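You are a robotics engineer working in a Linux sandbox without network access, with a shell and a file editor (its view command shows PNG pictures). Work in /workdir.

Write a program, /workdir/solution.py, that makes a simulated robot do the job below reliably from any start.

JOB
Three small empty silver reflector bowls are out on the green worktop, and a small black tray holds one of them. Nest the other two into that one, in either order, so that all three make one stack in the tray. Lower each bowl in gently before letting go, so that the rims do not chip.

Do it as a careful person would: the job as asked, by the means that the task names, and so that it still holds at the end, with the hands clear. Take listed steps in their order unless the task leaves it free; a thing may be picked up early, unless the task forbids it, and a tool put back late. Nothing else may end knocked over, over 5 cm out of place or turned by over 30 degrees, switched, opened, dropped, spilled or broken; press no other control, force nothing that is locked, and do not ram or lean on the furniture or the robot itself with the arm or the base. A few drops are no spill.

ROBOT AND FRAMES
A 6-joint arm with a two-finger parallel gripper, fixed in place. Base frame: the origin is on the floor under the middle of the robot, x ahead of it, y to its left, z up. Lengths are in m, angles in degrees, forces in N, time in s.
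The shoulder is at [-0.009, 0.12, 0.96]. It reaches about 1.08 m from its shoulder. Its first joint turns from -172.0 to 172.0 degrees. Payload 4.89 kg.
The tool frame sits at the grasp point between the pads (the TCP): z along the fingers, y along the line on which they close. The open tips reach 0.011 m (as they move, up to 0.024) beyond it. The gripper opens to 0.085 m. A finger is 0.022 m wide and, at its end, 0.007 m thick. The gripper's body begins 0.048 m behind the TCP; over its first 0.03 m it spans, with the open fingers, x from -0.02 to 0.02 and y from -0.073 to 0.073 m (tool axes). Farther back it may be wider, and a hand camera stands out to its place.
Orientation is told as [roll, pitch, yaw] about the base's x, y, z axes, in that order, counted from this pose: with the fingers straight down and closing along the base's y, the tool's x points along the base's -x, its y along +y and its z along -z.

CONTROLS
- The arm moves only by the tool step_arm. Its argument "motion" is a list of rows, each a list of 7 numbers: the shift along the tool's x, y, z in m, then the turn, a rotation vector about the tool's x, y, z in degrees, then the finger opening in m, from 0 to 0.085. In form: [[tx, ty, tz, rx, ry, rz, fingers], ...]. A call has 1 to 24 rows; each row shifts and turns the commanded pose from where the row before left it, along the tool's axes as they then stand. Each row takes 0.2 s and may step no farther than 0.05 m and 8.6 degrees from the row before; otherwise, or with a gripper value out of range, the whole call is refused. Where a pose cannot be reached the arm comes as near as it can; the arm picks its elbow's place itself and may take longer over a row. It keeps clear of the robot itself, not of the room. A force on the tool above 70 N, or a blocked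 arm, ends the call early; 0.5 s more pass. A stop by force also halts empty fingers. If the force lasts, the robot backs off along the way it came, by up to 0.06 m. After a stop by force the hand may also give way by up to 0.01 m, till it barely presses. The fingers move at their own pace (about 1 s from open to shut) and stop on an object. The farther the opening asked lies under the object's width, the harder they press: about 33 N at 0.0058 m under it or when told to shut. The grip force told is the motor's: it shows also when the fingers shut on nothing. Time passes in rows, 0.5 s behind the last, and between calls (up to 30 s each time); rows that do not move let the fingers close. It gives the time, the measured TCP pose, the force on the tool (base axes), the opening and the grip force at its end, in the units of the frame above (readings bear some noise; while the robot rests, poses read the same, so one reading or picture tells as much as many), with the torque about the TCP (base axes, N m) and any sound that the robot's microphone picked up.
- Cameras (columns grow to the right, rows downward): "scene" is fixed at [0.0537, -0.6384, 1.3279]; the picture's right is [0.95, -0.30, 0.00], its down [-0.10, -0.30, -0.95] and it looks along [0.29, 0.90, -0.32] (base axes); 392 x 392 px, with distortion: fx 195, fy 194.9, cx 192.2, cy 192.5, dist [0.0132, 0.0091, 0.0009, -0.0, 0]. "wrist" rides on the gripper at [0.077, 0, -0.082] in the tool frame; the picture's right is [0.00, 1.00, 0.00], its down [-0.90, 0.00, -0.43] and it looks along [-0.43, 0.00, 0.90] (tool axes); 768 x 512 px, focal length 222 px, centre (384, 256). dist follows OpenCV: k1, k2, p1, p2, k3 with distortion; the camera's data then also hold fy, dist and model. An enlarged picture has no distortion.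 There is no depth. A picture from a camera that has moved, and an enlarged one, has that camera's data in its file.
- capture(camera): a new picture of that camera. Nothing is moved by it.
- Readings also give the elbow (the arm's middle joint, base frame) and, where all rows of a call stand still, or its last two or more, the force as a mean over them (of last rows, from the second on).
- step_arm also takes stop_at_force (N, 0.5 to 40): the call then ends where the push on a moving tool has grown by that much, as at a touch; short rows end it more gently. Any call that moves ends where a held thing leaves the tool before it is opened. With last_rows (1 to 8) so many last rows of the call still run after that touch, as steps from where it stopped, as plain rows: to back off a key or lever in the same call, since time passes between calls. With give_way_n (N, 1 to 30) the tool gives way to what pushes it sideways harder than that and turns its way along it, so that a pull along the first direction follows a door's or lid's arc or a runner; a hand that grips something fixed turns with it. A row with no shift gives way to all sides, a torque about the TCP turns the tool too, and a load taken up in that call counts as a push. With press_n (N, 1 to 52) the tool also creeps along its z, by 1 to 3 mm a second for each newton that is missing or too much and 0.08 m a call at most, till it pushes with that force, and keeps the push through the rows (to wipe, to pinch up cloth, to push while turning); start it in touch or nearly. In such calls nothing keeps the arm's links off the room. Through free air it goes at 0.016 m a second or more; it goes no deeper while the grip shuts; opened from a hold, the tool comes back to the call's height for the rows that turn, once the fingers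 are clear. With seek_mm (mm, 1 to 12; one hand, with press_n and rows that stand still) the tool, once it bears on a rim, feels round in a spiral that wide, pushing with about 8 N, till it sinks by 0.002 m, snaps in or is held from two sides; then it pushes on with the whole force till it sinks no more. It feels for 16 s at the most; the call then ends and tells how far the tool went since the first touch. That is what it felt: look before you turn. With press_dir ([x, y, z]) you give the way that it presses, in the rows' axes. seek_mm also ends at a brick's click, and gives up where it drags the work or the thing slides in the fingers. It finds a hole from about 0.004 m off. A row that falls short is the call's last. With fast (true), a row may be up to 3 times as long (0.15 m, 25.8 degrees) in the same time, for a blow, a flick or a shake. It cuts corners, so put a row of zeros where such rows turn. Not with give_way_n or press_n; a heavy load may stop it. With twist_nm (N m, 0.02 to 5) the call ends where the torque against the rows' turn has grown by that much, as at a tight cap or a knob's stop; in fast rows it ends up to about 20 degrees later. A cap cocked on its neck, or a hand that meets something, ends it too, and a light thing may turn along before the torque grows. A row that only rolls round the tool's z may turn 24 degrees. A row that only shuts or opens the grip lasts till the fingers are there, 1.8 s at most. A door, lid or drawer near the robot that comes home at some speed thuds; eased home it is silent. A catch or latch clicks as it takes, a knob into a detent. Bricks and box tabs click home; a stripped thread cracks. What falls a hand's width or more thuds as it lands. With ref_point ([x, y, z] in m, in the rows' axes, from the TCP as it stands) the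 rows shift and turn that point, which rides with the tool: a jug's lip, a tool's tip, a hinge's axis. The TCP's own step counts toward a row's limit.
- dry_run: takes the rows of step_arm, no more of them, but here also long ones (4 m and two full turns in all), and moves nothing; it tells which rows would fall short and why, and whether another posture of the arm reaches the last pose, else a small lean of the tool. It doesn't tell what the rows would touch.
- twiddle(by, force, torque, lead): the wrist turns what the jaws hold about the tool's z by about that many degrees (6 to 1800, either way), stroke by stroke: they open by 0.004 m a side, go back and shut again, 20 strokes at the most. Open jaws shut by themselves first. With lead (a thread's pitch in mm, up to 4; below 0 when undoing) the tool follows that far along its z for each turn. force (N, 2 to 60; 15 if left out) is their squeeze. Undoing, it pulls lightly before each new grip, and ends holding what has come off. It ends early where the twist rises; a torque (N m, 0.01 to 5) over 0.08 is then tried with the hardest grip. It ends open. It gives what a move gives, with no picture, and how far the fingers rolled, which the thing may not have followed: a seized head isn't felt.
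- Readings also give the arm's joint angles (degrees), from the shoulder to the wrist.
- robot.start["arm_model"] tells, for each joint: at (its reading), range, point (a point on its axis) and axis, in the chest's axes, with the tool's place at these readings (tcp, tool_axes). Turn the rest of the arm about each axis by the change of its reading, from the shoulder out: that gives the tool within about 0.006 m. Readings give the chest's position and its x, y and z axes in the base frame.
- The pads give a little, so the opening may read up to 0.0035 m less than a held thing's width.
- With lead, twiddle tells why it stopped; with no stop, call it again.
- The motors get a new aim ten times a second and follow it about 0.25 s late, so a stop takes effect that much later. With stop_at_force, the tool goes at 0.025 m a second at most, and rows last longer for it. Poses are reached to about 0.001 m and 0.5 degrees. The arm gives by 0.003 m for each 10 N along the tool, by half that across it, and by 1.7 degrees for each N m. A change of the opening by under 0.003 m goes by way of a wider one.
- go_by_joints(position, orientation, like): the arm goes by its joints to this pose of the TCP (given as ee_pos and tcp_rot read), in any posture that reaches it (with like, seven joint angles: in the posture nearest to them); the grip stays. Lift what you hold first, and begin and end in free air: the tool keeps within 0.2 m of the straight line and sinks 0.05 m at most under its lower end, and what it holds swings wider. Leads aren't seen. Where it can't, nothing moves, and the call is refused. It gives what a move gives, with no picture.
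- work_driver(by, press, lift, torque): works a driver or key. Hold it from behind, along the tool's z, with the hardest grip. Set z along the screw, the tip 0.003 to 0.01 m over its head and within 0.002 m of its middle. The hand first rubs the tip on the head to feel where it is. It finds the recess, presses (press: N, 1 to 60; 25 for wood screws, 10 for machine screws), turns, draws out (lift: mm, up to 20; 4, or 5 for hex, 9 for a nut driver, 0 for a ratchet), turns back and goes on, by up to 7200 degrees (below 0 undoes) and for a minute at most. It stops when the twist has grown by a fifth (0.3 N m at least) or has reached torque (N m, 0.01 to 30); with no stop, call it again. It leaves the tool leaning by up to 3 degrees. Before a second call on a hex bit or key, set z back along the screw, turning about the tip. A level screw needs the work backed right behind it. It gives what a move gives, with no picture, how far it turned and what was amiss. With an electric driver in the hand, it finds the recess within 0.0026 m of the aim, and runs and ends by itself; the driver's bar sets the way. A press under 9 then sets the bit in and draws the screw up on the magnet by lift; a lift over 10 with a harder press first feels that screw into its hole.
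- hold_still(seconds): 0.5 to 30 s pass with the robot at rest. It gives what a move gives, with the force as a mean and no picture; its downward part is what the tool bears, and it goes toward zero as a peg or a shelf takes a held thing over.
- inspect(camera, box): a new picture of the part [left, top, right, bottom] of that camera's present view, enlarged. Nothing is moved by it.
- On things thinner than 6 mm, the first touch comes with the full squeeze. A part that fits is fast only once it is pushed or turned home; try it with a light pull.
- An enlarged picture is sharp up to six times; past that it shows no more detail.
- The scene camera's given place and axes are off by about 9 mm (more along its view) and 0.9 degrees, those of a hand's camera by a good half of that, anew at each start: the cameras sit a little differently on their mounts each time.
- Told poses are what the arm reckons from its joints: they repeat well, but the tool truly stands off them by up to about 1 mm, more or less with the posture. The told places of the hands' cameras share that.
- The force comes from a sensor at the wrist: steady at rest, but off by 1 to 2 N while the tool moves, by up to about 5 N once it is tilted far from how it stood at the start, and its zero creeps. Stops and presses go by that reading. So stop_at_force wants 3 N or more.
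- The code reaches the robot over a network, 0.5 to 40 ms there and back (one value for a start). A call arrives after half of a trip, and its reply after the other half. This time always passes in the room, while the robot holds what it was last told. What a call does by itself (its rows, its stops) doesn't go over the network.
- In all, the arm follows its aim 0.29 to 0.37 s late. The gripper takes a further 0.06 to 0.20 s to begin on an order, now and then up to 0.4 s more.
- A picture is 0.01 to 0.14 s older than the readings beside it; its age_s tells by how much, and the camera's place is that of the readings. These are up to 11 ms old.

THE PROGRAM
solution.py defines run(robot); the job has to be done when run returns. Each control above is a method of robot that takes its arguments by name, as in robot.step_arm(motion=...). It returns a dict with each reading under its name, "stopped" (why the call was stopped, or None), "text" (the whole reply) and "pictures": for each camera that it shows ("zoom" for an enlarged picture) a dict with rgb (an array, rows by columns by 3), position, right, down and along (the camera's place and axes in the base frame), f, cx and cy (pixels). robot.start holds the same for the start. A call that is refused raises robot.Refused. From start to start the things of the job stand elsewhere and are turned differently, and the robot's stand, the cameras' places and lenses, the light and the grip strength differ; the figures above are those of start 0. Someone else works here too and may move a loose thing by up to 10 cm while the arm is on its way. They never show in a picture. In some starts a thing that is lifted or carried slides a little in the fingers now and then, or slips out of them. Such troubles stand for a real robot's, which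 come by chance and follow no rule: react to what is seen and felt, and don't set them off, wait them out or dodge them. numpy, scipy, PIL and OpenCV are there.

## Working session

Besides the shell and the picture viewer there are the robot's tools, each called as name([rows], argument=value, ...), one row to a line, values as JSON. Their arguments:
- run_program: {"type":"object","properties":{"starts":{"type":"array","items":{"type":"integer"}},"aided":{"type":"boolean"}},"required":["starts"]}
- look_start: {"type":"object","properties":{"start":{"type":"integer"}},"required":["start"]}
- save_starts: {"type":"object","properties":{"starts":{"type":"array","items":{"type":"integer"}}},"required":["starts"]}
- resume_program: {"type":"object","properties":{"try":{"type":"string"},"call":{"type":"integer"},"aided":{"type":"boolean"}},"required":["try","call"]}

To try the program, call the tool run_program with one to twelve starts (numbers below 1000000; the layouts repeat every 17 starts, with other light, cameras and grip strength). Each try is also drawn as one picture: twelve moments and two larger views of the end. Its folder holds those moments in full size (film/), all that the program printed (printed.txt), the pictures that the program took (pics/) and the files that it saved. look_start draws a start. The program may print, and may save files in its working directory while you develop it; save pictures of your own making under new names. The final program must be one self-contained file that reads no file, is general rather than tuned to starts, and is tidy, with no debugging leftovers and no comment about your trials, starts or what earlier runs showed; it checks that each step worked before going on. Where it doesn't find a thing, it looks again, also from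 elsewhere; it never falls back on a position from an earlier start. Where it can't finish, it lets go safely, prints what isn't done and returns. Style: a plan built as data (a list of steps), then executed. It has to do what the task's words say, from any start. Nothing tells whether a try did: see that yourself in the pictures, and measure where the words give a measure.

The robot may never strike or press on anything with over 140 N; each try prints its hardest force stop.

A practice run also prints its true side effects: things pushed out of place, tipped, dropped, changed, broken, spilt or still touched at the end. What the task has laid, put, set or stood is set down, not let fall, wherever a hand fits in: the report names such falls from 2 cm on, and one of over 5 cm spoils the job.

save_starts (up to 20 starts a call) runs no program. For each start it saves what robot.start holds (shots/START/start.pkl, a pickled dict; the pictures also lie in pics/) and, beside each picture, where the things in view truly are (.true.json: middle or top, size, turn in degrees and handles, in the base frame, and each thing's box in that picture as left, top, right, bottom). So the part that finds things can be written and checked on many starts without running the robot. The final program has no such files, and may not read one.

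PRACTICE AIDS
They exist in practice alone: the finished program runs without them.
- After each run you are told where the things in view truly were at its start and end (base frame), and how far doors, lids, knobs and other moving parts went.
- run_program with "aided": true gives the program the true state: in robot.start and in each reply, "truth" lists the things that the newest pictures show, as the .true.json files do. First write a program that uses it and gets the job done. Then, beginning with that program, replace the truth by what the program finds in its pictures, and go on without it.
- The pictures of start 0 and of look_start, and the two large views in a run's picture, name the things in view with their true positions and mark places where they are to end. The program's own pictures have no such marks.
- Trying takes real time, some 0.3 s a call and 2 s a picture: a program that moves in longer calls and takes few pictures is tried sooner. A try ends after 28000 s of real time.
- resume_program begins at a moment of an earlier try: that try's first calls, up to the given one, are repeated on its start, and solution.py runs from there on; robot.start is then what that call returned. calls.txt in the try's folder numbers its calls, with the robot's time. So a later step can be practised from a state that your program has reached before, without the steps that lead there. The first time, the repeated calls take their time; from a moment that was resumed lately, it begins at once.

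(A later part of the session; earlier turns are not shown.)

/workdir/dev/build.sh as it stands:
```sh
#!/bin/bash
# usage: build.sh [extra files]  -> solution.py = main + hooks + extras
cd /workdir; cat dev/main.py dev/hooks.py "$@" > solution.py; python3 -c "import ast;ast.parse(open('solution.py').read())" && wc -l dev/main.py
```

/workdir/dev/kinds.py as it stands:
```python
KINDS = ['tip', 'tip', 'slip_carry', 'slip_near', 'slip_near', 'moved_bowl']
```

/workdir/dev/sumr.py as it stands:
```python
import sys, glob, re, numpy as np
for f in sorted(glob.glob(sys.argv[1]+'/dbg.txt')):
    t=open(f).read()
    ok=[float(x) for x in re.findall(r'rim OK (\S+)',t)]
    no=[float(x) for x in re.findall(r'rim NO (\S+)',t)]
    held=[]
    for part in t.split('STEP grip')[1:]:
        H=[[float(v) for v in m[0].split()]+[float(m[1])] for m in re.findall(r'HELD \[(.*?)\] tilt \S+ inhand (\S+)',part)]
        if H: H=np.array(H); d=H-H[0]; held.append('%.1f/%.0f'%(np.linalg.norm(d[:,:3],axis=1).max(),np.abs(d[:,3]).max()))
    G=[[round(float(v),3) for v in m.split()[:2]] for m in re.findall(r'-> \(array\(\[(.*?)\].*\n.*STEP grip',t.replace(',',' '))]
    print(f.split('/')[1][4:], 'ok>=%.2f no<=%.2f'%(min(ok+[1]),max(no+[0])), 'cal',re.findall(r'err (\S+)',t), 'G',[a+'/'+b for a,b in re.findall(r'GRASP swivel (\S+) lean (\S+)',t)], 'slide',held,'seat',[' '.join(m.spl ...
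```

```bash
cd /workdir && diff dev/main_v2.py dev/main.py; echo "KINDS = ['tip', 'tip', 'slip_carry', 'slip_near', 'slip_near', 'slip_lift', 'moved_bowl', 'moved_tray', 'slide']" > dev/kinds.py; dev/build.sh dev/inject.py dev/kinds.py
```

```text
22a23
> CONE_DEPTH = 0.032                  # from the rim to where the bowl's walls would meet
270a272,282
> def facet_score(view, fit):
>     """How well the streaks that the facets draw inside a bowl run toward the tip of its cone, up to 1."""
>     rings = np.concatenate([circle(120) * RIM_INNER * share for share in np.linspace(0.2, 0.9, 8)])
>     pixels = view.project(fit.centre + rings @ frame_of(fit.axis).T)
>     to_tip = unit(view.project(fit.centre - CONE_DEPTH * fit.axis) - pixels)
>     grey = cv2.GaussianBlur(np.float32(view.rgb).mean(2), (0, 0), 1.5)
>     slope = np.stack([view.sample(cv2.Sobel(grey, cv2.CV_32F, *order) / 8, pixels) for order in ((1, 0), (0, 1))], -1)
>     power = (slope ** 2).sum(1)
>     return np.mean((power - 2 * (slope * to_tip).sum(1) ** 2) / (power + 0.3))
> 
> 
287a300,303
>     if any_tilt and angle_between(best.axis, UP) > UPRIGHT:
>         ray = unit(view.pos - best.centre)                      # mirrored about it, the rim looks the same
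>         twin = improved(best._replace(score=0.0), best.centre, [2 * (best.axis @ ray) * ray - best.axis])
>         best = max(best, twin, key=lambda fit: fit.score + facet_score(view, fit))
393c409
<         way = self.way_to(pos, rot, step, bow) + [(pos, rot)]        # a last row at rest, to settle
---
>         way = self.way_to(pos, rot, step, bow)
395,396c411,413
<         for first in range(0, len(way), 24):
<             poses = [(self.aim_pos, self.aim_rot)] + way[first:first + 24]
---
>         for first in range(0, len(way), 23):
>             part = way[first:first + 23]
>             poses = [(self.aim_pos, self.aim_rot), *part, part[-1]]         # a last row at rest, to settle
866 dev/main.py
```

run_program(starts=[500150,500151,500152,500153,500154,500155,500156,500157,500158,500159,500160,500161])

```text
start 500150: the program ran to its end; ended at 83 s after 75 calls; force stops 0; side effects: none; picture: runs/017_start500150/film.png
truly, at the start (base frame, m): reflector middle [0.58, 0.58, 0.777], turned -45.0 degrees; reflector middle [0.481, 0.505, 0.773], turned -175.0 degrees
truly, at the end (base frame, m): reflector middle [0.581, 0.58, 0.791], turned 26.0 degrees; reflector middle [0.58, 0.58, 0.777], turned -44.0 degrees; reflector middle [0.58, 0.58, 0.783], turned -179.0 degrees; bit box middle [0.58, 0.58, 0.771], turned -45.0 degrees; green-ringed torch middle [0.742, 0.721, 0.783], turned -47.0 degrees; unscrewed torch middle [0.665, 0.792, 0.783], turned -44.0 degrees; yellow-ringed torch middle [0.803, 0.661, 0.783], turned 138.0 degrees; unscrewed torch middle [0.605, 0.852, 0.783], turned -49.0 degrees; unscrewed torch middle [0.544, 0.912, 0.783], turned -41.0 degrees; wiping cloth middle [0.9, 0.525, 0.761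], its own corners [[0.803, 0.522, 0.761], [0.899, 0.439, 0.763], [0.989, 0.525, 0.764], [0.895, 0.609, 0.762]], 100% lying open
truly, parts that move: yellow-ringed torch plug slider slides from 0 (shut) to 16 (open) mm: 0 at the start, 0 to 0 on the way, 0 at the end; green-ringed torch plug slider slides from 0 (shut) to 16 (open) mm: 0 at the start, 0 to 0 on the way, 0 at the end
All 3 bowls are nested in the tray.

start 500151: the program ran to its end; ended at 109 s after 95 calls; force stops 0; side effects: none; picture: runs/017_start500151/film.png
truly, at the start (base frame, m): reflector middle [0.564, 0.614, 0.773], turned -119.0 degrees; reflector middle [0.651, 0.58, 0.777], turned -45.0 degrees; reflector middle [0.788, 0.339, 0.773], turned -167.0 degrees
truly, at the end (base frame, m): reflector middle [0.651, 0.58, 0.783], turned -90.0 degrees; reflector middle [0.651, 0.58, 0.777], turned -45.0 degrees; reflector middle [0.651, 0.58, 0.791], turned -117.0 degrees; bit box middle [0.651, 0.58, 0.771], turned -45.0 degrees; green-ringed torch middle [0.813, 0.721, 0.783], turned -47.0 degrees; unscrewed torch middle [0.735, 0.792, 0.783], turned -44.0 degrees; yellow-ringed torch middle [0.873, 0.661, 0.783], turned 138.0 degrees; yellow-ringed torch switch middle [0.888, 0.677, 0.804], slid to -0.0 (shut 0.0, open 0.005); unscrewed torch middle [0.675, 0.852, 0.783], turned -49.0 degrees; lens ring middle [0.872, 0.776, 0.791], turned -47.0 degrees; lens ring middle [0.927, 0.721, 0.791], turned 138.0 degrees; unscrewed torch middle [0.615, 0.912, 0.783], turned -41.0 degrees; wiping cloth middle [0.97, 0.525, 0.761], its own corners [[0.874, 0.522, 0.761], [0.969, 0.439, 0.763], [1.059, 0.525, 0.764], [0.966, 0.609, 0.762]], 100% lying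 open
truly, parts that move: yellow-ringed torch plug slider slides from 0 (shut) to 16 (open) mm: 0 at the start, 0 to 0 on the way, 0 at the end; yellow-ringed torch switch slides from 0 (shut) to 5 (open) mm: -0 at the start, -0 to -0 on the way, -0 at the end; green-ringed torch plug slider slides from 0 (shut) to 16 (open) mm: 0 at the start, 0 to 0 on the way, 0 at the end; tester power switch turns from -12 (shut) to 12 (open) degrees: -12 at the start, -12 to -12 on the way, -12 at the end; torch plug slider slides from 0 (shut) to 16 (open) mm: 0 at the start, 0 to 0 on the way, 0 at the end
Could not lift bowl 3: the bowl lies badly in the fingers.
All 3 bowls are nested in the tray.

start 500152: the program ran to its end; ended at 77 s after 74 calls; force stops 0; side effects: none; picture: runs/017_start500152/film.png
truly, at the start (base frame, m): reflector middle [0.482, 0.601, 0.773], turned -100.0 degrees; reflector middle [0.651, 0.58, 0.777], turned -45.0 degrees; reflector middle [0.817, 0.272, 0.773], turned 44.0 degrees
truly, at the end (base frame, m): reflector middle [0.651, 0.58, 0.784], turned -111.0 degrees; reflector middle [0.651, 0.58, 0.777], turned -45.0 degrees; reflector middle [0.651, 0.58, 0.791], turned 69.0 degrees; bit box middle [0.651, 0.58, 0.771], turned -45.0 degrees; green-ringed torch middle [0.813, 0.721, 0.783], turned -47.0 degrees; unscrewed torch middle [0.735, 0.792, 0.783], turned -44.0 degrees; yellow-ringed torch middle [0.873, 0.661, 0.783], turned 138.0 degrees; unscrewed torch middle [0.675, 0.852, 0.783], turned -49.0 degrees; lens ring middle [0.872, 0.776, 0.791], turned -47.0 degrees; lens ring middle [0.927, 0.721, 0.791], turned 138.0 degrees; unscrewed torch middle [0.615, 0.912, 0.783], turned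 -41.0 degrees; wiping cloth middle [0.97, 0.525, 0.761], its own corners [[0.874, 0.522, 0.761], [0.969, 0.439, 0.763], [1.059, 0.525, 0.764], [0.966, 0.609, 0.762]], 100% lying open; lens ring middle [0.781, 0.965, 0.767], turned -45.0 degrees
truly, parts that move: yellow-ringed torch plug slider slides from 0 (shut) to 16 (open) mm: 0 at the start, 0 to 0 on the way, 0 at the end; green-ringed torch plug slider slides from 0 (shut) to 16 (open) mm: 0 at the start, 0 to 0 on the way, 0 at the end; yellow-ringed torch switch slides from 0 (shut) to 5 (open) mm: -0 at the start, -0 to -0 on the way, -0 at the end
Could not lower bowl 3 into the stack: slipped.
All 3 bowls are nested in the tray.

start 500153: the program ran to its end; ended at 124 s after 114 calls; force stops 0; side effects: none; picture: runs/017_start500153/film.png
truly, at the start (base frame, m): reflector middle [0.436, 0.766, 0.773], turned 26.0 degrees; reflector middle [0.721, 0.58, 0.777], turned -45.0 degrees; reflector middle [0.912, 0.406, 0.773], turned 26.0 degrees
truly, at the end (base frame, m): reflector middle [0.721, 0.579, 0.79], turned 1.0 degrees; reflector middle [0.721, 0.579, 0.777], turned -45.0 degrees; reflector middle [0.721, 0.579, 0.783], turned 45.0 degrees; bit box middle [0.721, 0.58, 0.771], turned -45.0 degrees; green-ringed torch middle [0.883, 0.722, 0.783], turned -47.0 degrees; unscrewed torch middle [0.806, 0.792, 0.783], turned -44.0 degrees; yellow-ringed torch middle [0.944, 0.661, 0.783], turned 138.0 degrees; yellow-ringed torch switch middle [0.958, 0.678, 0.804], slid to -0.0 (shut 0.0, open 0.005); unscrewed torch middle [0.746, 0.852, 0.783], turned -49.0 degrees; lens ring middle [0.942, 0.777, 0.791], turned -47.0 degrees; lens ring middle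 [0.997, 0.721, 0.791], turned 138.0 degrees; unscrewed torch middle [0.685, 0.912, 0.783], turned -41.0 degrees; wiping cloth middle [1.041, 0.526, 0.761], its own corners [[0.945, 0.523, 0.761], [1.04, 0.439, 0.763], [1.13, 0.525, 0.764], [1.036, 0.61, 0.762]], 100% lying open; lens ring middle [0.852, 0.966, 0.767], turned -45.0 degrees
truly, parts that move: yellow-ringed torch plug slider slides from 0 (shut) to 16 (open) mm: 0 at the start, 0 to 0 on the way, 0 at the end; yellow-ringed torch switch slides from 0 (shut) to 5 (open) mm: -0 at the start, -0 to -0 on the way, -0 at the end; green-ringed torch plug slider slides from 0 (shut) to 16 (open) mm: 0 at the start, 0 to 0 on the way, 0 at the end; tester power switch turns from -12 (shut) to 12 (open) degrees: -12 at the start, -12 to -12 on the way, -12 at the end
Could not carry bowl 3 to the tray: the stack is not as it was.
All 3 bowls are nested in the tray.

start 500154: the program ran to its end; ended at 79 s after 72 calls; force stops 0; side effects: none; picture: runs/017_start500154/film.png
truly, at the start (base frame, m): reflector middle [0.527, 0.622, 0.773], turned 102.0 degrees; reflector middle [0.721, 0.58, 0.777], turned -45.0 degrees; reflector middle [0.687, 0.665, 0.773], turned 5.0 degrees
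truly, at the end (base frame, m): reflector middle [0.721, 0.578, 0.79], turned 90.0 degrees; reflector middle [0.721, 0.578, 0.777], turned -45.0 degrees; reflector middle [0.721, 0.578, 0.783], turned 0.0 degrees; bit box middle [0.721, 0.58, 0.771], turned -45.0 degrees; green-ringed torch middle [0.884, 0.721, 0.783], turned -47.0 degrees; unscrewed torch middle [0.806, 0.792, 0.783], turned -44.0 degrees; yellow-ringed torch middle [0.944, 0.661, 0.783], turned 138.0 degrees; yellow-ringed torch switch middle [0.958, 0.677, 0.804], slid to -0.0 (shut 0.0, open 0.005); unscrewed torch middle [0.746, 0.852, 0.783], turned -49.0 degrees; lens ring middle [0.942, 0.776, 0.791], turned -47.0 degrees; lens ring middle [0.998, 0.721, 0.791], turned 138.0 degrees; unscrewed torch middle [0.686, 0.912, 0.783], turned -41.0 degrees; wiping cloth middle [1.041, 0.525, 0.761], its own corners [[0.945, 0.522, 0.761], [1.04, 0.439, 0.763], [1.13, 0.525, 0.764], [1.036, 0.609, 0.762]], 100% lying open; lens ring middle [0.852, 0.965, 0.767], turned -45.0 degrees
truly, parts that move: yellow-ringed torch plug slider slides from 0 (shut) to 16 (open) mm: 0 at the start, 0 to 0 on the way, 0 at the end; yellow-ringed torch switch slides from 0 (shut) to 5 (open) mm: -0 at the start, -0 to -0 on the way, -0 at the end; green-ringed torch plug slider slides from 0 (shut) to 16 (open) mm: 0 at the start, 0 to 0 on the way, 0 at the end; tester power switch turns from -12 (shut) to 12 (open) degrees: -12 at the start, -12 to -12 on the way, -12 at the end
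All 3 bowls are nested in the tray.

start 500155: the program ran to its end; ended at 114 s after 109 calls; force stops 0; side effects: none; picture: runs/017_start500155/film.png
truly, at the start (base frame, m): reflector middle [0.651, 0.58, 0.777], turned -45.0 degrees; reflector middle [0.569, 0.536, 0.773], turned -54.0 degrees
truly, at the end (base frame, m): reflector middle [0.651, 0.581, 0.792], turned -39.0 degrees; reflector middle [0.65, 0.581, 0.777], turned -45.0 degrees; reflector middle [0.65, 0.581, 0.784], turned -27.0 degrees; bit box middle [0.651, 0.58, 0.771], turned -45.0 degrees; green-ringed torch middle [0.813, 0.721, 0.783], turned -47.0 degrees; unscrewed torch middle [0.735, 0.792, 0.783], turned -44.0 degrees; yellow-ringed torch middle [0.873, 0.661, 0.783], turned 138.0 degrees; yellow-ringed torch switch middle [0.888, 0.677, 0.804], slid to -0.0 (shut 0.0, open 0.005); unscrewed torch middle [0.675, 0.852, 0.783], turned -49.0 degrees; lens ring middle [0.872, 0.776, 0.791], turned -47.0 degrees; lens ring middle [0.927, 0.721, 0.791], turned 138.0 degrees; unscrewed torch middle [0.615, 0.912, 0.783], turned -41.0 degrees; wiping cloth middle [0.97, 0.525, 0.761], its own corners [[0.874, 0.522, 0.761], [0.969, 0.439, 0.763], [1.059, 0.525, 0.764], [0.966, 0.609, 0.762]], 100% lying open
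truly, parts that move: yellow-ringed torch switch slides from 0 (shut) to 5 (open) mm: -0 at the start, -0 to -0 on the way, -0 at the end; yellow-ringed torch plug slider slides from 0 (shut) to 16 (open) mm: 0 at the start, 0 to 0 on the way, 0 at the end; green-ringed torch plug slider slides from 0 (shut) to 16 (open) mm: 0 at the start, 0 to 0 on the way, 0 at the end; torch plug slider slides from 0 (shut) to 16 (open) mm: 0 at the start, 0 to 0 on the way, 0 at the end; tester power switch turns from -12 (shut) to 12 (open) degrees: -12 at the start, -12 to -12 on the way, -12 at the end
Could not carry bowl 2 to the tray: the stack is not as it was.
All 3 bowls are nested in the tray.

start 500156: the program ran to its end; ended at 88 s after 83 calls; force stops 0; side effects: none; picture: runs/017_start500156/film.png
truly, at the start (base frame, m): reflector middle [0.567, 0.642, 0.773], turned -81.0 degrees; reflector middle [0.651, 0.58, 0.777], turned -45.0 degrees; reflector middle [0.61, 0.454, 0.773], turned -158.0 degrees
truly, at the end (base frame, m): reflector middle [0.652, 0.58, 0.791], turned -27.0 degrees; reflector middle [0.652, 0.58, 0.777], turned -45.0 degrees; reflector middle [0.652, 0.58, 0.784], turned -153.0 degrees; bit box middle [0.651, 0.58, 0.771], turned -45.0 degrees; green-ringed torch middle [0.813, 0.721, 0.783], turned -47.0 degrees; unscrewed torch middle [0.735, 0.792, 0.783], turned -44.0 degrees; yellow-ringed torch middle [0.873, 0.661, 0.783], turned 138.0 degrees; yellow-ringed torch switch middle [0.888, 0.677, 0.804], slid to -0.0 (shut 0.0, open 0.005); unscrewed torch middle [0.675, 0.852, 0.783], turned -49.0 degrees; lens ring middle [0.872, 0.776, 0.791], turned -47.0 degrees; lens ring middle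 [0.927, 0.721, 0.791], turned 138.0 degrees; unscrewed torch middle [0.615, 0.912, 0.783], turned -41.0 degrees; wiping cloth middle [0.97, 0.525, 0.761], its own corners [[0.874, 0.522, 0.761], [0.969, 0.439, 0.763], [1.059, 0.525, 0.764], [0.966, 0.609, 0.762]], 100% lying open; lens ring middle [0.781, 0.965, 0.767], turned -45.0 degrees
truly, parts that move: yellow-ringed torch plug slider slides from 0 (shut) to 16 (open) mm: 0 at the start, 0 to 0 on the way, 0 at the end; yellow-ringed torch switch slides from 0 (shut) to 5 (open) mm: -0 at the start, -0 to -0 on the way, -0 at the end; green-ringed torch plug slider slides from 0 (shut) to 16 (open) mm: 0 at the start, 0 to 0 on the way, 0 at the end
All 3 bowls are nested in the tray.

start 500157: the program ran to its end; ended at 127 s after 105 calls; force stops 0; side effects: none; picture: runs/017_start500157/film.png
truly, at the start (base frame, m): reflector middle [0.472, 0.8, 0.773], turned -2.0 degrees; reflector middle [0.686, 0.544, 0.777], turned -45.0 degrees; reflector middle [0.748, 0.356, 0.773], turned 65.0 degrees
truly, at the end (base frame, m): reflector middle [0.686, 0.545, 0.791], turned -23.0 degrees; reflector middle [0.686, 0.545, 0.777], turned -44.0 degrees; reflector middle [0.686, 0.545, 0.784], turned 67.0 degrees; bit box middle [0.686, 0.544, 0.771], turned -45.0 degrees; green-ringed torch middle [0.848, 0.686, 0.783], turned -47.0 degrees; unscrewed torch middle [0.771, 0.757, 0.783], turned -44.0 degrees; yellow-ringed torch middle [0.909, 0.626, 0.783], turned 138.0 degrees; yellow-ringed torch switch middle [0.923, 0.642, 0.804], slid to -0.0 (shut 0.0, open 0.005); unscrewed torch middle [0.711, 0.817, 0.783], turned -49.0 degrees; lens ring middle [0.907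, 0.741, 0.791], turned -47.0 degrees; lens ring middle [0.962, 0.685, 0.791], turned 138.0 degrees; unscrewed torch middle [0.65, 0.877, 0.783], turned -41.0 degrees; wiping cloth middle [1.006, 0.49, 0.761], its own corners [[0.909, 0.487, 0.761], [1.005, 0.404, 0.763], [1.095, 0.49, 0.764], [1.001, 0.574, 0.762]], 100% lying open; lens ring middle [0.817, 0.93, 0.767], turned -45.0 degrees
truly, parts that move: yellow-ringed torch plug slider slides from 0 (shut) to 16 (open) mm: 0 at the start, 0 to 0 on the way, 0 at the end; yellow-ringed torch switch slides from 0 (shut) to 5 (open) mm: -0 at the start, -0 to -0 on the way, -0 at the end; green-ringed torch plug slider slides from 0 (shut) to 16 (open) mm: 0 at the start, 0 to 0 on the way, 0 at the end; tester power switch turns from -12 (shut) to 12 (open) degrees: -12 at the start, -12 to -12 on the way, -12 at the end; torch plug slider slides from 0 (shut) to 16 (open) mm: 0 at the start, 0 to 0 on the way, 0 at the end
Could not carry bowl 2 to the tray: slipped.
All 3 bowls are nested in the tray.

start 500158: the program ran to its end; ended at 107 s after 102 calls; force stops 0; side effects: none; picture: runs/017_start500158/film.png
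truly, at the start (base frame, m): reflector middle [0.424, 0.715, 0.773], turned 70.0 degrees; reflector middle [0.686, 0.544, 0.777], turned -45.0 degrees; reflector middle [0.766, 0.384, 0.773], turned 3.0 degrees; bit box middle [0.686, 0.544, 0.771], turned -45.0 degrees
truly, at the end (base frame, m): reflector middle [0.687, 0.544, 0.791], turned 78.0 degrees; reflector middle [0.687, 0.544, 0.777], turned -45.0 degrees; reflector middle [0.687, 0.544, 0.784], turned -40.0 degrees; bit box middle [0.686, 0.544, 0.771], turned -45.0 degrees; green-ringed torch middle [0.848, 0.686, 0.783], turned -47.0 degrees; unscrewed torch middle [0.771, 0.757, 0.783], turned -44.0 degrees; yellow-ringed torch middle [0.909, 0.626, 0.783], turned 138.0 degrees; yellow-ringed torch switch middle [0.923, 0.642, 0.804], slid to -0.0 (shut 0.0, open 0.005); unscrewed torch middle [0.711, 0.817, 0.783], turned -49.0 degrees; lens ring middle [0.907, 0.741, 0.791], turned -47.0 degrees; lens ring middle [0.962, 0.685, 0.791], turned 138.0 degrees; unscrewed torch middle [0.65, 0.877, 0.783], turned -41.0 degrees; wiping cloth middle [1.006, 0.49, 0.761], its own corners [[0.909, 0.487, 0.761], [1.005, 0.404, 0.763], [1.095, 0.49, 0.764], [1.001, 0.574, 0.762]], 100% lying open; lens ring middle [0.817, 0.93, 0.767], turned -45.0 degrees
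truly, parts that move: yellow-ringed torch plug slider slides from 0 (shut) to 16 (open) mm: 0 at the start, 0 to 0 on the way, 0 at the end; yellow-ringed torch switch slides from 0 (shut) to 5 (open) mm: -0 at the start, -0 to -0 on the way, -0 at the end; green-ringed torch plug slider slides from 0 (shut) to 16 (open) mm: 0 at the start, 0 to 0 on the way, 0 at the end; tester power switch turns from -12 (shut) to 12 (open) degrees: -12 at the start, -12 to -12 on the way, -12 at the end; torch plug slider slides from 0 (shut) to 16 (open) mm: 0 at the start, 0 to 0 on the way, 0 at the end
Could not carry bowl 2 to the tray: the arm was stopped on its way.
All 3 bowls are nested in the tray.

start 500159: the program ran to its end; ended at 114 s after 103 calls; force stops 0; side effects: none; picture: runs/017_start500159/film.png
truly, at the start (base frame, m): reflector middle [0.498, 0.823, 0.773], turned 159.0 degrees; reflector middle [0.686, 0.544, 0.777], turned -45.0 degrees; reflector middle [0.722, 0.361, 0.773], turned -57.0 degrees
truly, at the end (base frame, m): reflector middle [0.686, 0.545, 0.791], turned 169.0 degrees; reflector middle [0.686, 0.545, 0.777], turned -45.0 degrees; reflector middle [0.686, 0.545, 0.783], turned -45.0 degrees; bit box middle [0.686, 0.544, 0.771], turned -45.0 degrees; green-ringed torch middle [0.848, 0.686, 0.783], turned -47.0 degrees; unscrewed torch middle [0.771, 0.757, 0.783], turned -44.0 degrees; yellow-ringed torch middle [0.909, 0.626, 0.783], turned 138.0 degrees; yellow-ringed torch switch middle [0.923, 0.642, 0.804], slid to -0.0 (shut 0.0, open 0.005); unscrewed torch middle [0.711, 0.817, 0.783], turned -49.0 degrees; unscrewed torch middle [0.65, 0.877, 0.783], turned -41.0 degrees; wiping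 cloth middle [1.006, 0.49, 0.761], its own corners [[0.909, 0.487, 0.761], [1.005, 0.404, 0.763], [1.095, 0.49, 0.764], [1.001, 0.574, 0.762]], 100% lying open
truly, parts that move: yellow-ringed torch plug slider slides from 0 (shut) to 16 (open) mm: 0 at the start, 0 to 0 on the way, 0 at the end; yellow-ringed torch switch slides from 0 (shut) to 5 (open) mm: -0 at the start, -0 to -0 on the way, -0 at the end; green-ringed torch plug slider slides from 0 (shut) to 16 (open) mm: 0 at the start, 0 to 0 on the way, 0 at the end; tester power switch turns from -12 (shut) to 12 (open) degrees: -12 at the start, -12 to -12 on the way, -12 at the end
Could not lift bowl 3: the bowl did not come up.
All 3 bowls are nested in the tray.

start 500160: the program ran to its end; ended at 165 s after 138 calls; force stops 0; side effects: none; picture: runs/017_start500160/film.png
truly, at the start (base frame, m): reflector middle [0.622, 0.68, 0.773], turned -88.0 degrees; reflector middle [0.686, 0.615, 0.777], turned -45.0 degrees; reflector middle [0.895, 0.499, 0.773], turned -104.0 degrees
truly, at the end (base frame, m): reflector middle [0.68, 0.606, 0.784], turned 20.0 degrees; reflector middle [0.68, 0.606, 0.777], turned -35.0 degrees; reflector middle [0.68, 0.606, 0.791], turned -114.0 degrees; bit box middle [0.685, 0.609, 0.771], turned -44.0 degrees; green-ringed torch middle [0.848, 0.757, 0.783], turned -47.0 degrees; unscrewed torch middle [0.771, 0.827, 0.783], turned -44.0 degrees; yellow-ringed torch middle [0.909, 0.696, 0.783], turned 138.0 degrees; unscrewed torch middle [0.711, 0.887, 0.783], turned -49.0 degrees; lens ring middle [0.907, 0.812, 0.791], turned -47.0 degrees; lens ring middle [0.962, 0.756, 0.791], turned 138.0 degrees; unscrewed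 torch middle [0.65, 0.947, 0.783], turned -41.0 degrees; wiping cloth middle [1.006, 0.561, 0.761], its own corners [[0.909, 0.558, 0.761], [1.005, 0.474, 0.763], [1.095, 0.56, 0.764], [1.001, 0.645, 0.762]], 100% lying open; lens ring middle [0.817, 1.001, 0.767], turned -45.0 degrees
truly, parts that move: yellow-ringed torch plug slider slides from 0 (shut) to 16 (open) mm: 0 at the start, 0 to 0 on the way, 0 at the end; tester power switch turns from -12 (shut) to 12 (open) degrees: -12 at the start, -12 to -12 on the way, -12 at the end; green-ringed torch plug slider slides from 0 (shut) to 16 (open) mm: 0 at the start, 0 to 0 on the way, 0 at the end; yellow-ringed torch switch slides from 0 (shut) to 5 (open) mm: -0 at the start, -0 to -0 on the way, -0 at the end; torch plug slider slides from 0 (shut) to 16 (open) mm: 0 at the start, 0 to 0 on the way, 0 at the end
Could not lower bowl 2 into the stack: slipped.
Could not set the fingers round bowl 2: the bowl is no longer there.
Could not carry bowl 2 to the tray: the arm was stopped on its way.
All 3 bowls are nested in the tray.

start 500161: the program ran to its end; ended at 142 s after 119 calls; force stops 0; side effects: none; picture: runs/017_start500161/film.png
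truly, at the start (base frame, m): reflector middle [0.686, 0.615, 0.777], turned -45.0 degrees; reflector middle [0.778, 0.402, 0.773], turned -75.0 degrees
truly, at the end (base frame, m): reflector middle [0.687, 0.616, 0.792], turned 150.0 degrees; reflector middle [0.687, 0.616, 0.777], turned -45.0 degrees; reflector middle [0.687, 0.616, 0.784], turned -60.0 degrees; bit box middle [0.686, 0.615, 0.771], turned -45.0 degrees; green-ringed torch middle [0.848, 0.757, 0.783], turned -47.0 degrees; unscrewed torch middle [0.771, 0.827, 0.783], turned -44.0 degrees; yellow-ringed torch middle [0.909, 0.696, 0.783], turned 138.0 degrees; yellow-ringed torch switch middle [0.923, 0.713, 0.804], slid to -0.0 (shut 0.0, open 0.005); unscrewed torch middle [0.711, 0.887, 0.783], turned -49.0 degrees; lens ring middle [0.907, 0.812, 0.791], turned -47.0 degrees; lens ring middle [0.962, 0.756, 0.791], turned 138.0 degrees; unscrewed torch middle [0.65, 0.947, 0.783], turned -41.0 degrees; wiping cloth middle [1.006, 0.561, 0.761], its own corners [[0.909, 0.558, 0.761], [1.005, 0.474, 0.763], [1.095, 0.56, 0.764], [1.001, 0.645, 0.762]], 100% lying open
truly, parts that move: yellow-ringed torch plug slider slides from 0 (shut) to 16 (open) mm: 0 at the start, 0 to 0 on the way, 0 at the end; yellow-ringed torch switch slides from 0 (shut) to 5 (open) mm: -0 at the start, -0 to -0 on the way, -0 at the end; tester power switch turns from -12 (shut) to 12 (open) degrees: -12 at the start, -12 to -12 on the way, -12 at the end; green-ringed torch plug slider slides from 0 (shut) to 16 (open) mm: 0 at the start, 0 to 0 on the way, 0 at the end
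Could not lift bowl 3: the bowl did not come up.
Could not carry bowl 3 to the tray: the place is out of reach.
All 3 bowls are nested in the tray.
```

```bash
cd /workdir; python3 dev/sumr.py 'runs/017*' | cut -c1-500
```

```text
start500150 ok>=0.67 no<=0.31 cal ['0.207'] G ['0/0', '0/14'] slide ['0.8/0', '1.0/0'] seat ['0.5 -0.1 -0.3', '1.2 0.7 0.8'] L ['2 6.0 0.6', '3 13.6 1.8'] ['slide 2 x -4.3 z 2.4 t 18'] 
start500151 ok>=0.75 no<=0.25 cal ['0.186'] G ['-30/0', '0/0', '-30/0'] slide ['0.5/0', '0.5/0', '0.5/0'] seat ['-0.1 0.1 -0.8', '-0.1 0.1 -0.3'] L ['2 6.5 0.3', '2 6.9 0.3', '3 13.6 0.1'] ['slide 3 x 7.0 z 0.1 t 4', 'the bowl lies badly in the fingers'] 
start500152 ok>=0.72 no<=0.31 cal ['0.226'] G ['0/0', '0/0'] slide ['0.3/0', '0.4/0'] seat ['0.3 0.2 0.2'] L ['2 7.3 0.2', '3 13.6 0.1'] ['slip_near 3 0.014 az 109', 'slipped'] 
start500153 ok>=0.58 no<=0.50 cal ['0.340'] G ['0/14', '0/7', '0/7'] slide ['1.3/1', '0.4/0', '0.4/0'] seat ['1. -0.4 -0.7', '-0.6 0.1 -1.'] L ['2 5.9 0.2', '2 6.6 0.3', '3 13.0 0.4'] ['moved_tray 3 0.034 az -122', 'the stack is not as it was'] 
start500154 ok>=0.81 no<=0.00 cal ['0.207'] G ['0/7', '0/7'] slide ['0.5/0', '0.7/0'] seat ['-0.2 -0.5 -1.1', '-0.4 -0.9 -1.5'] L ['2 6.3 0.3', '3 12.8 0.2'] ['slide 2 x 2.8 z -1.0 t -7'] 
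start500155 ok>=0.58 no<=0.05 cal ['0.143'] G ['0/0', '-30/0', '0/7'] slide ['0.3/0', '0.5/0', '0.4/0'] seat ['-0.6 0.7 0.2', '0.1 0.8 -0.4'] L ['1 0.0 0.1', '2 7.0 0.2', '3 14.5 0.3'] ['moved_tray 2 0.100 az -123', 'the stack is not as it was'] 
start500156 ok>=0.73 no<=0.32 cal ['0.111'] G ['0/0', '-60/0'] slide ['0.5/0', '0.6/0'] seat ['0.5 -0.2 -0.2', '0.7 -0.2 -0.1'] L ['2 7.5 0.1', '3 14.4 0.3'] ['slide 3 x 4.7 z 3.1 t 7'] 
start500157 ok>=0.55 no<=0.35 cal ['0.248'] G ['0/0', '76/45', '15/0'] slide ['0.3/0', '1.4/0', '0.9/0'] seat ['1. 0.1 0.5', '-0.4 0.2 -1.3'] L ['1 -0.3 0.1', '2 7.0 0.1', '3 13.9 0.3'] ['tip 2 az-bearing 73', 'slipped'] 
start500158 ok>=0.66 no<=0.32 cal ['0.167'] G ['0/0', '60/0', '-30/0'] slide ['0.5/0', '0.6/1', '0.5/0'] seat ['0.3 0.1 -0.3', '0.7 0. -0.5'] L ['1 -0.0 0.1', '2 6.8 0.8', '3 13.8 0.9'] ['slip_carry 2 0.57', 'the arm was stopped on its way'] 
start500159 ok>=0.65 no<=0.31 cal ['0.249'] G ['0/0', '0/7', '-30/0'] slide ['0.6/0', '0.0/0', '0.5/1'] seat ['0.1 0.2 -1.2', '-0.3 0.5 -0.3'] L ['2 6.6 0.6', '2 6.6 0.6', '3 13.4 0.7'] ['slide 3 x -2.5 z 1.7 t 13', 'the bowl did not come up'] ["{'out of reach, approached as far as the arm can': 'row 2 (row 2: joint 3 at its end (1 is at the shoulder); short by 0.002 m and 6.0 degrees)'}"]
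start500160 ok>=0.63 no<=0.37 cal ['0.170'] G ['-60/0', '21/20', '47/14', '0/4', '15/21'] slide ['0.8/0', '0.4/0', '0.7/0', '3.6/2'] seat ['0.4 -0.2 0.2', '-0.5 0.1 2.7'] L ['1 0.1 0.3', '1 0.1 0.2', '1 0.1 0.2', '2 7.3 0.2', '3 13.3 2.2'] ['slip_near 2 0.029 az 346', 'slipped', 'the bowl is no longer there', 'the arm was stopped on its way'] 
start500161 ok>=0.80 no<=0.31 cal ['0.238'] G ['0/0', '15/14', '-88/33', '-15/0'] slide ['0.4/0', '0.0/0', '0.4/0', '0.6/0'] seat ['0.4 0.2 -0.2', '0.8 0.6 -0.7'] L ['2 7.2 0.2', '2 7.1 0.2', '2 7.2 0.1', '3 14.2 0.1'] ['slip_lift 3', 'the bowl did not come up', 'the place is out of reach'] 
```

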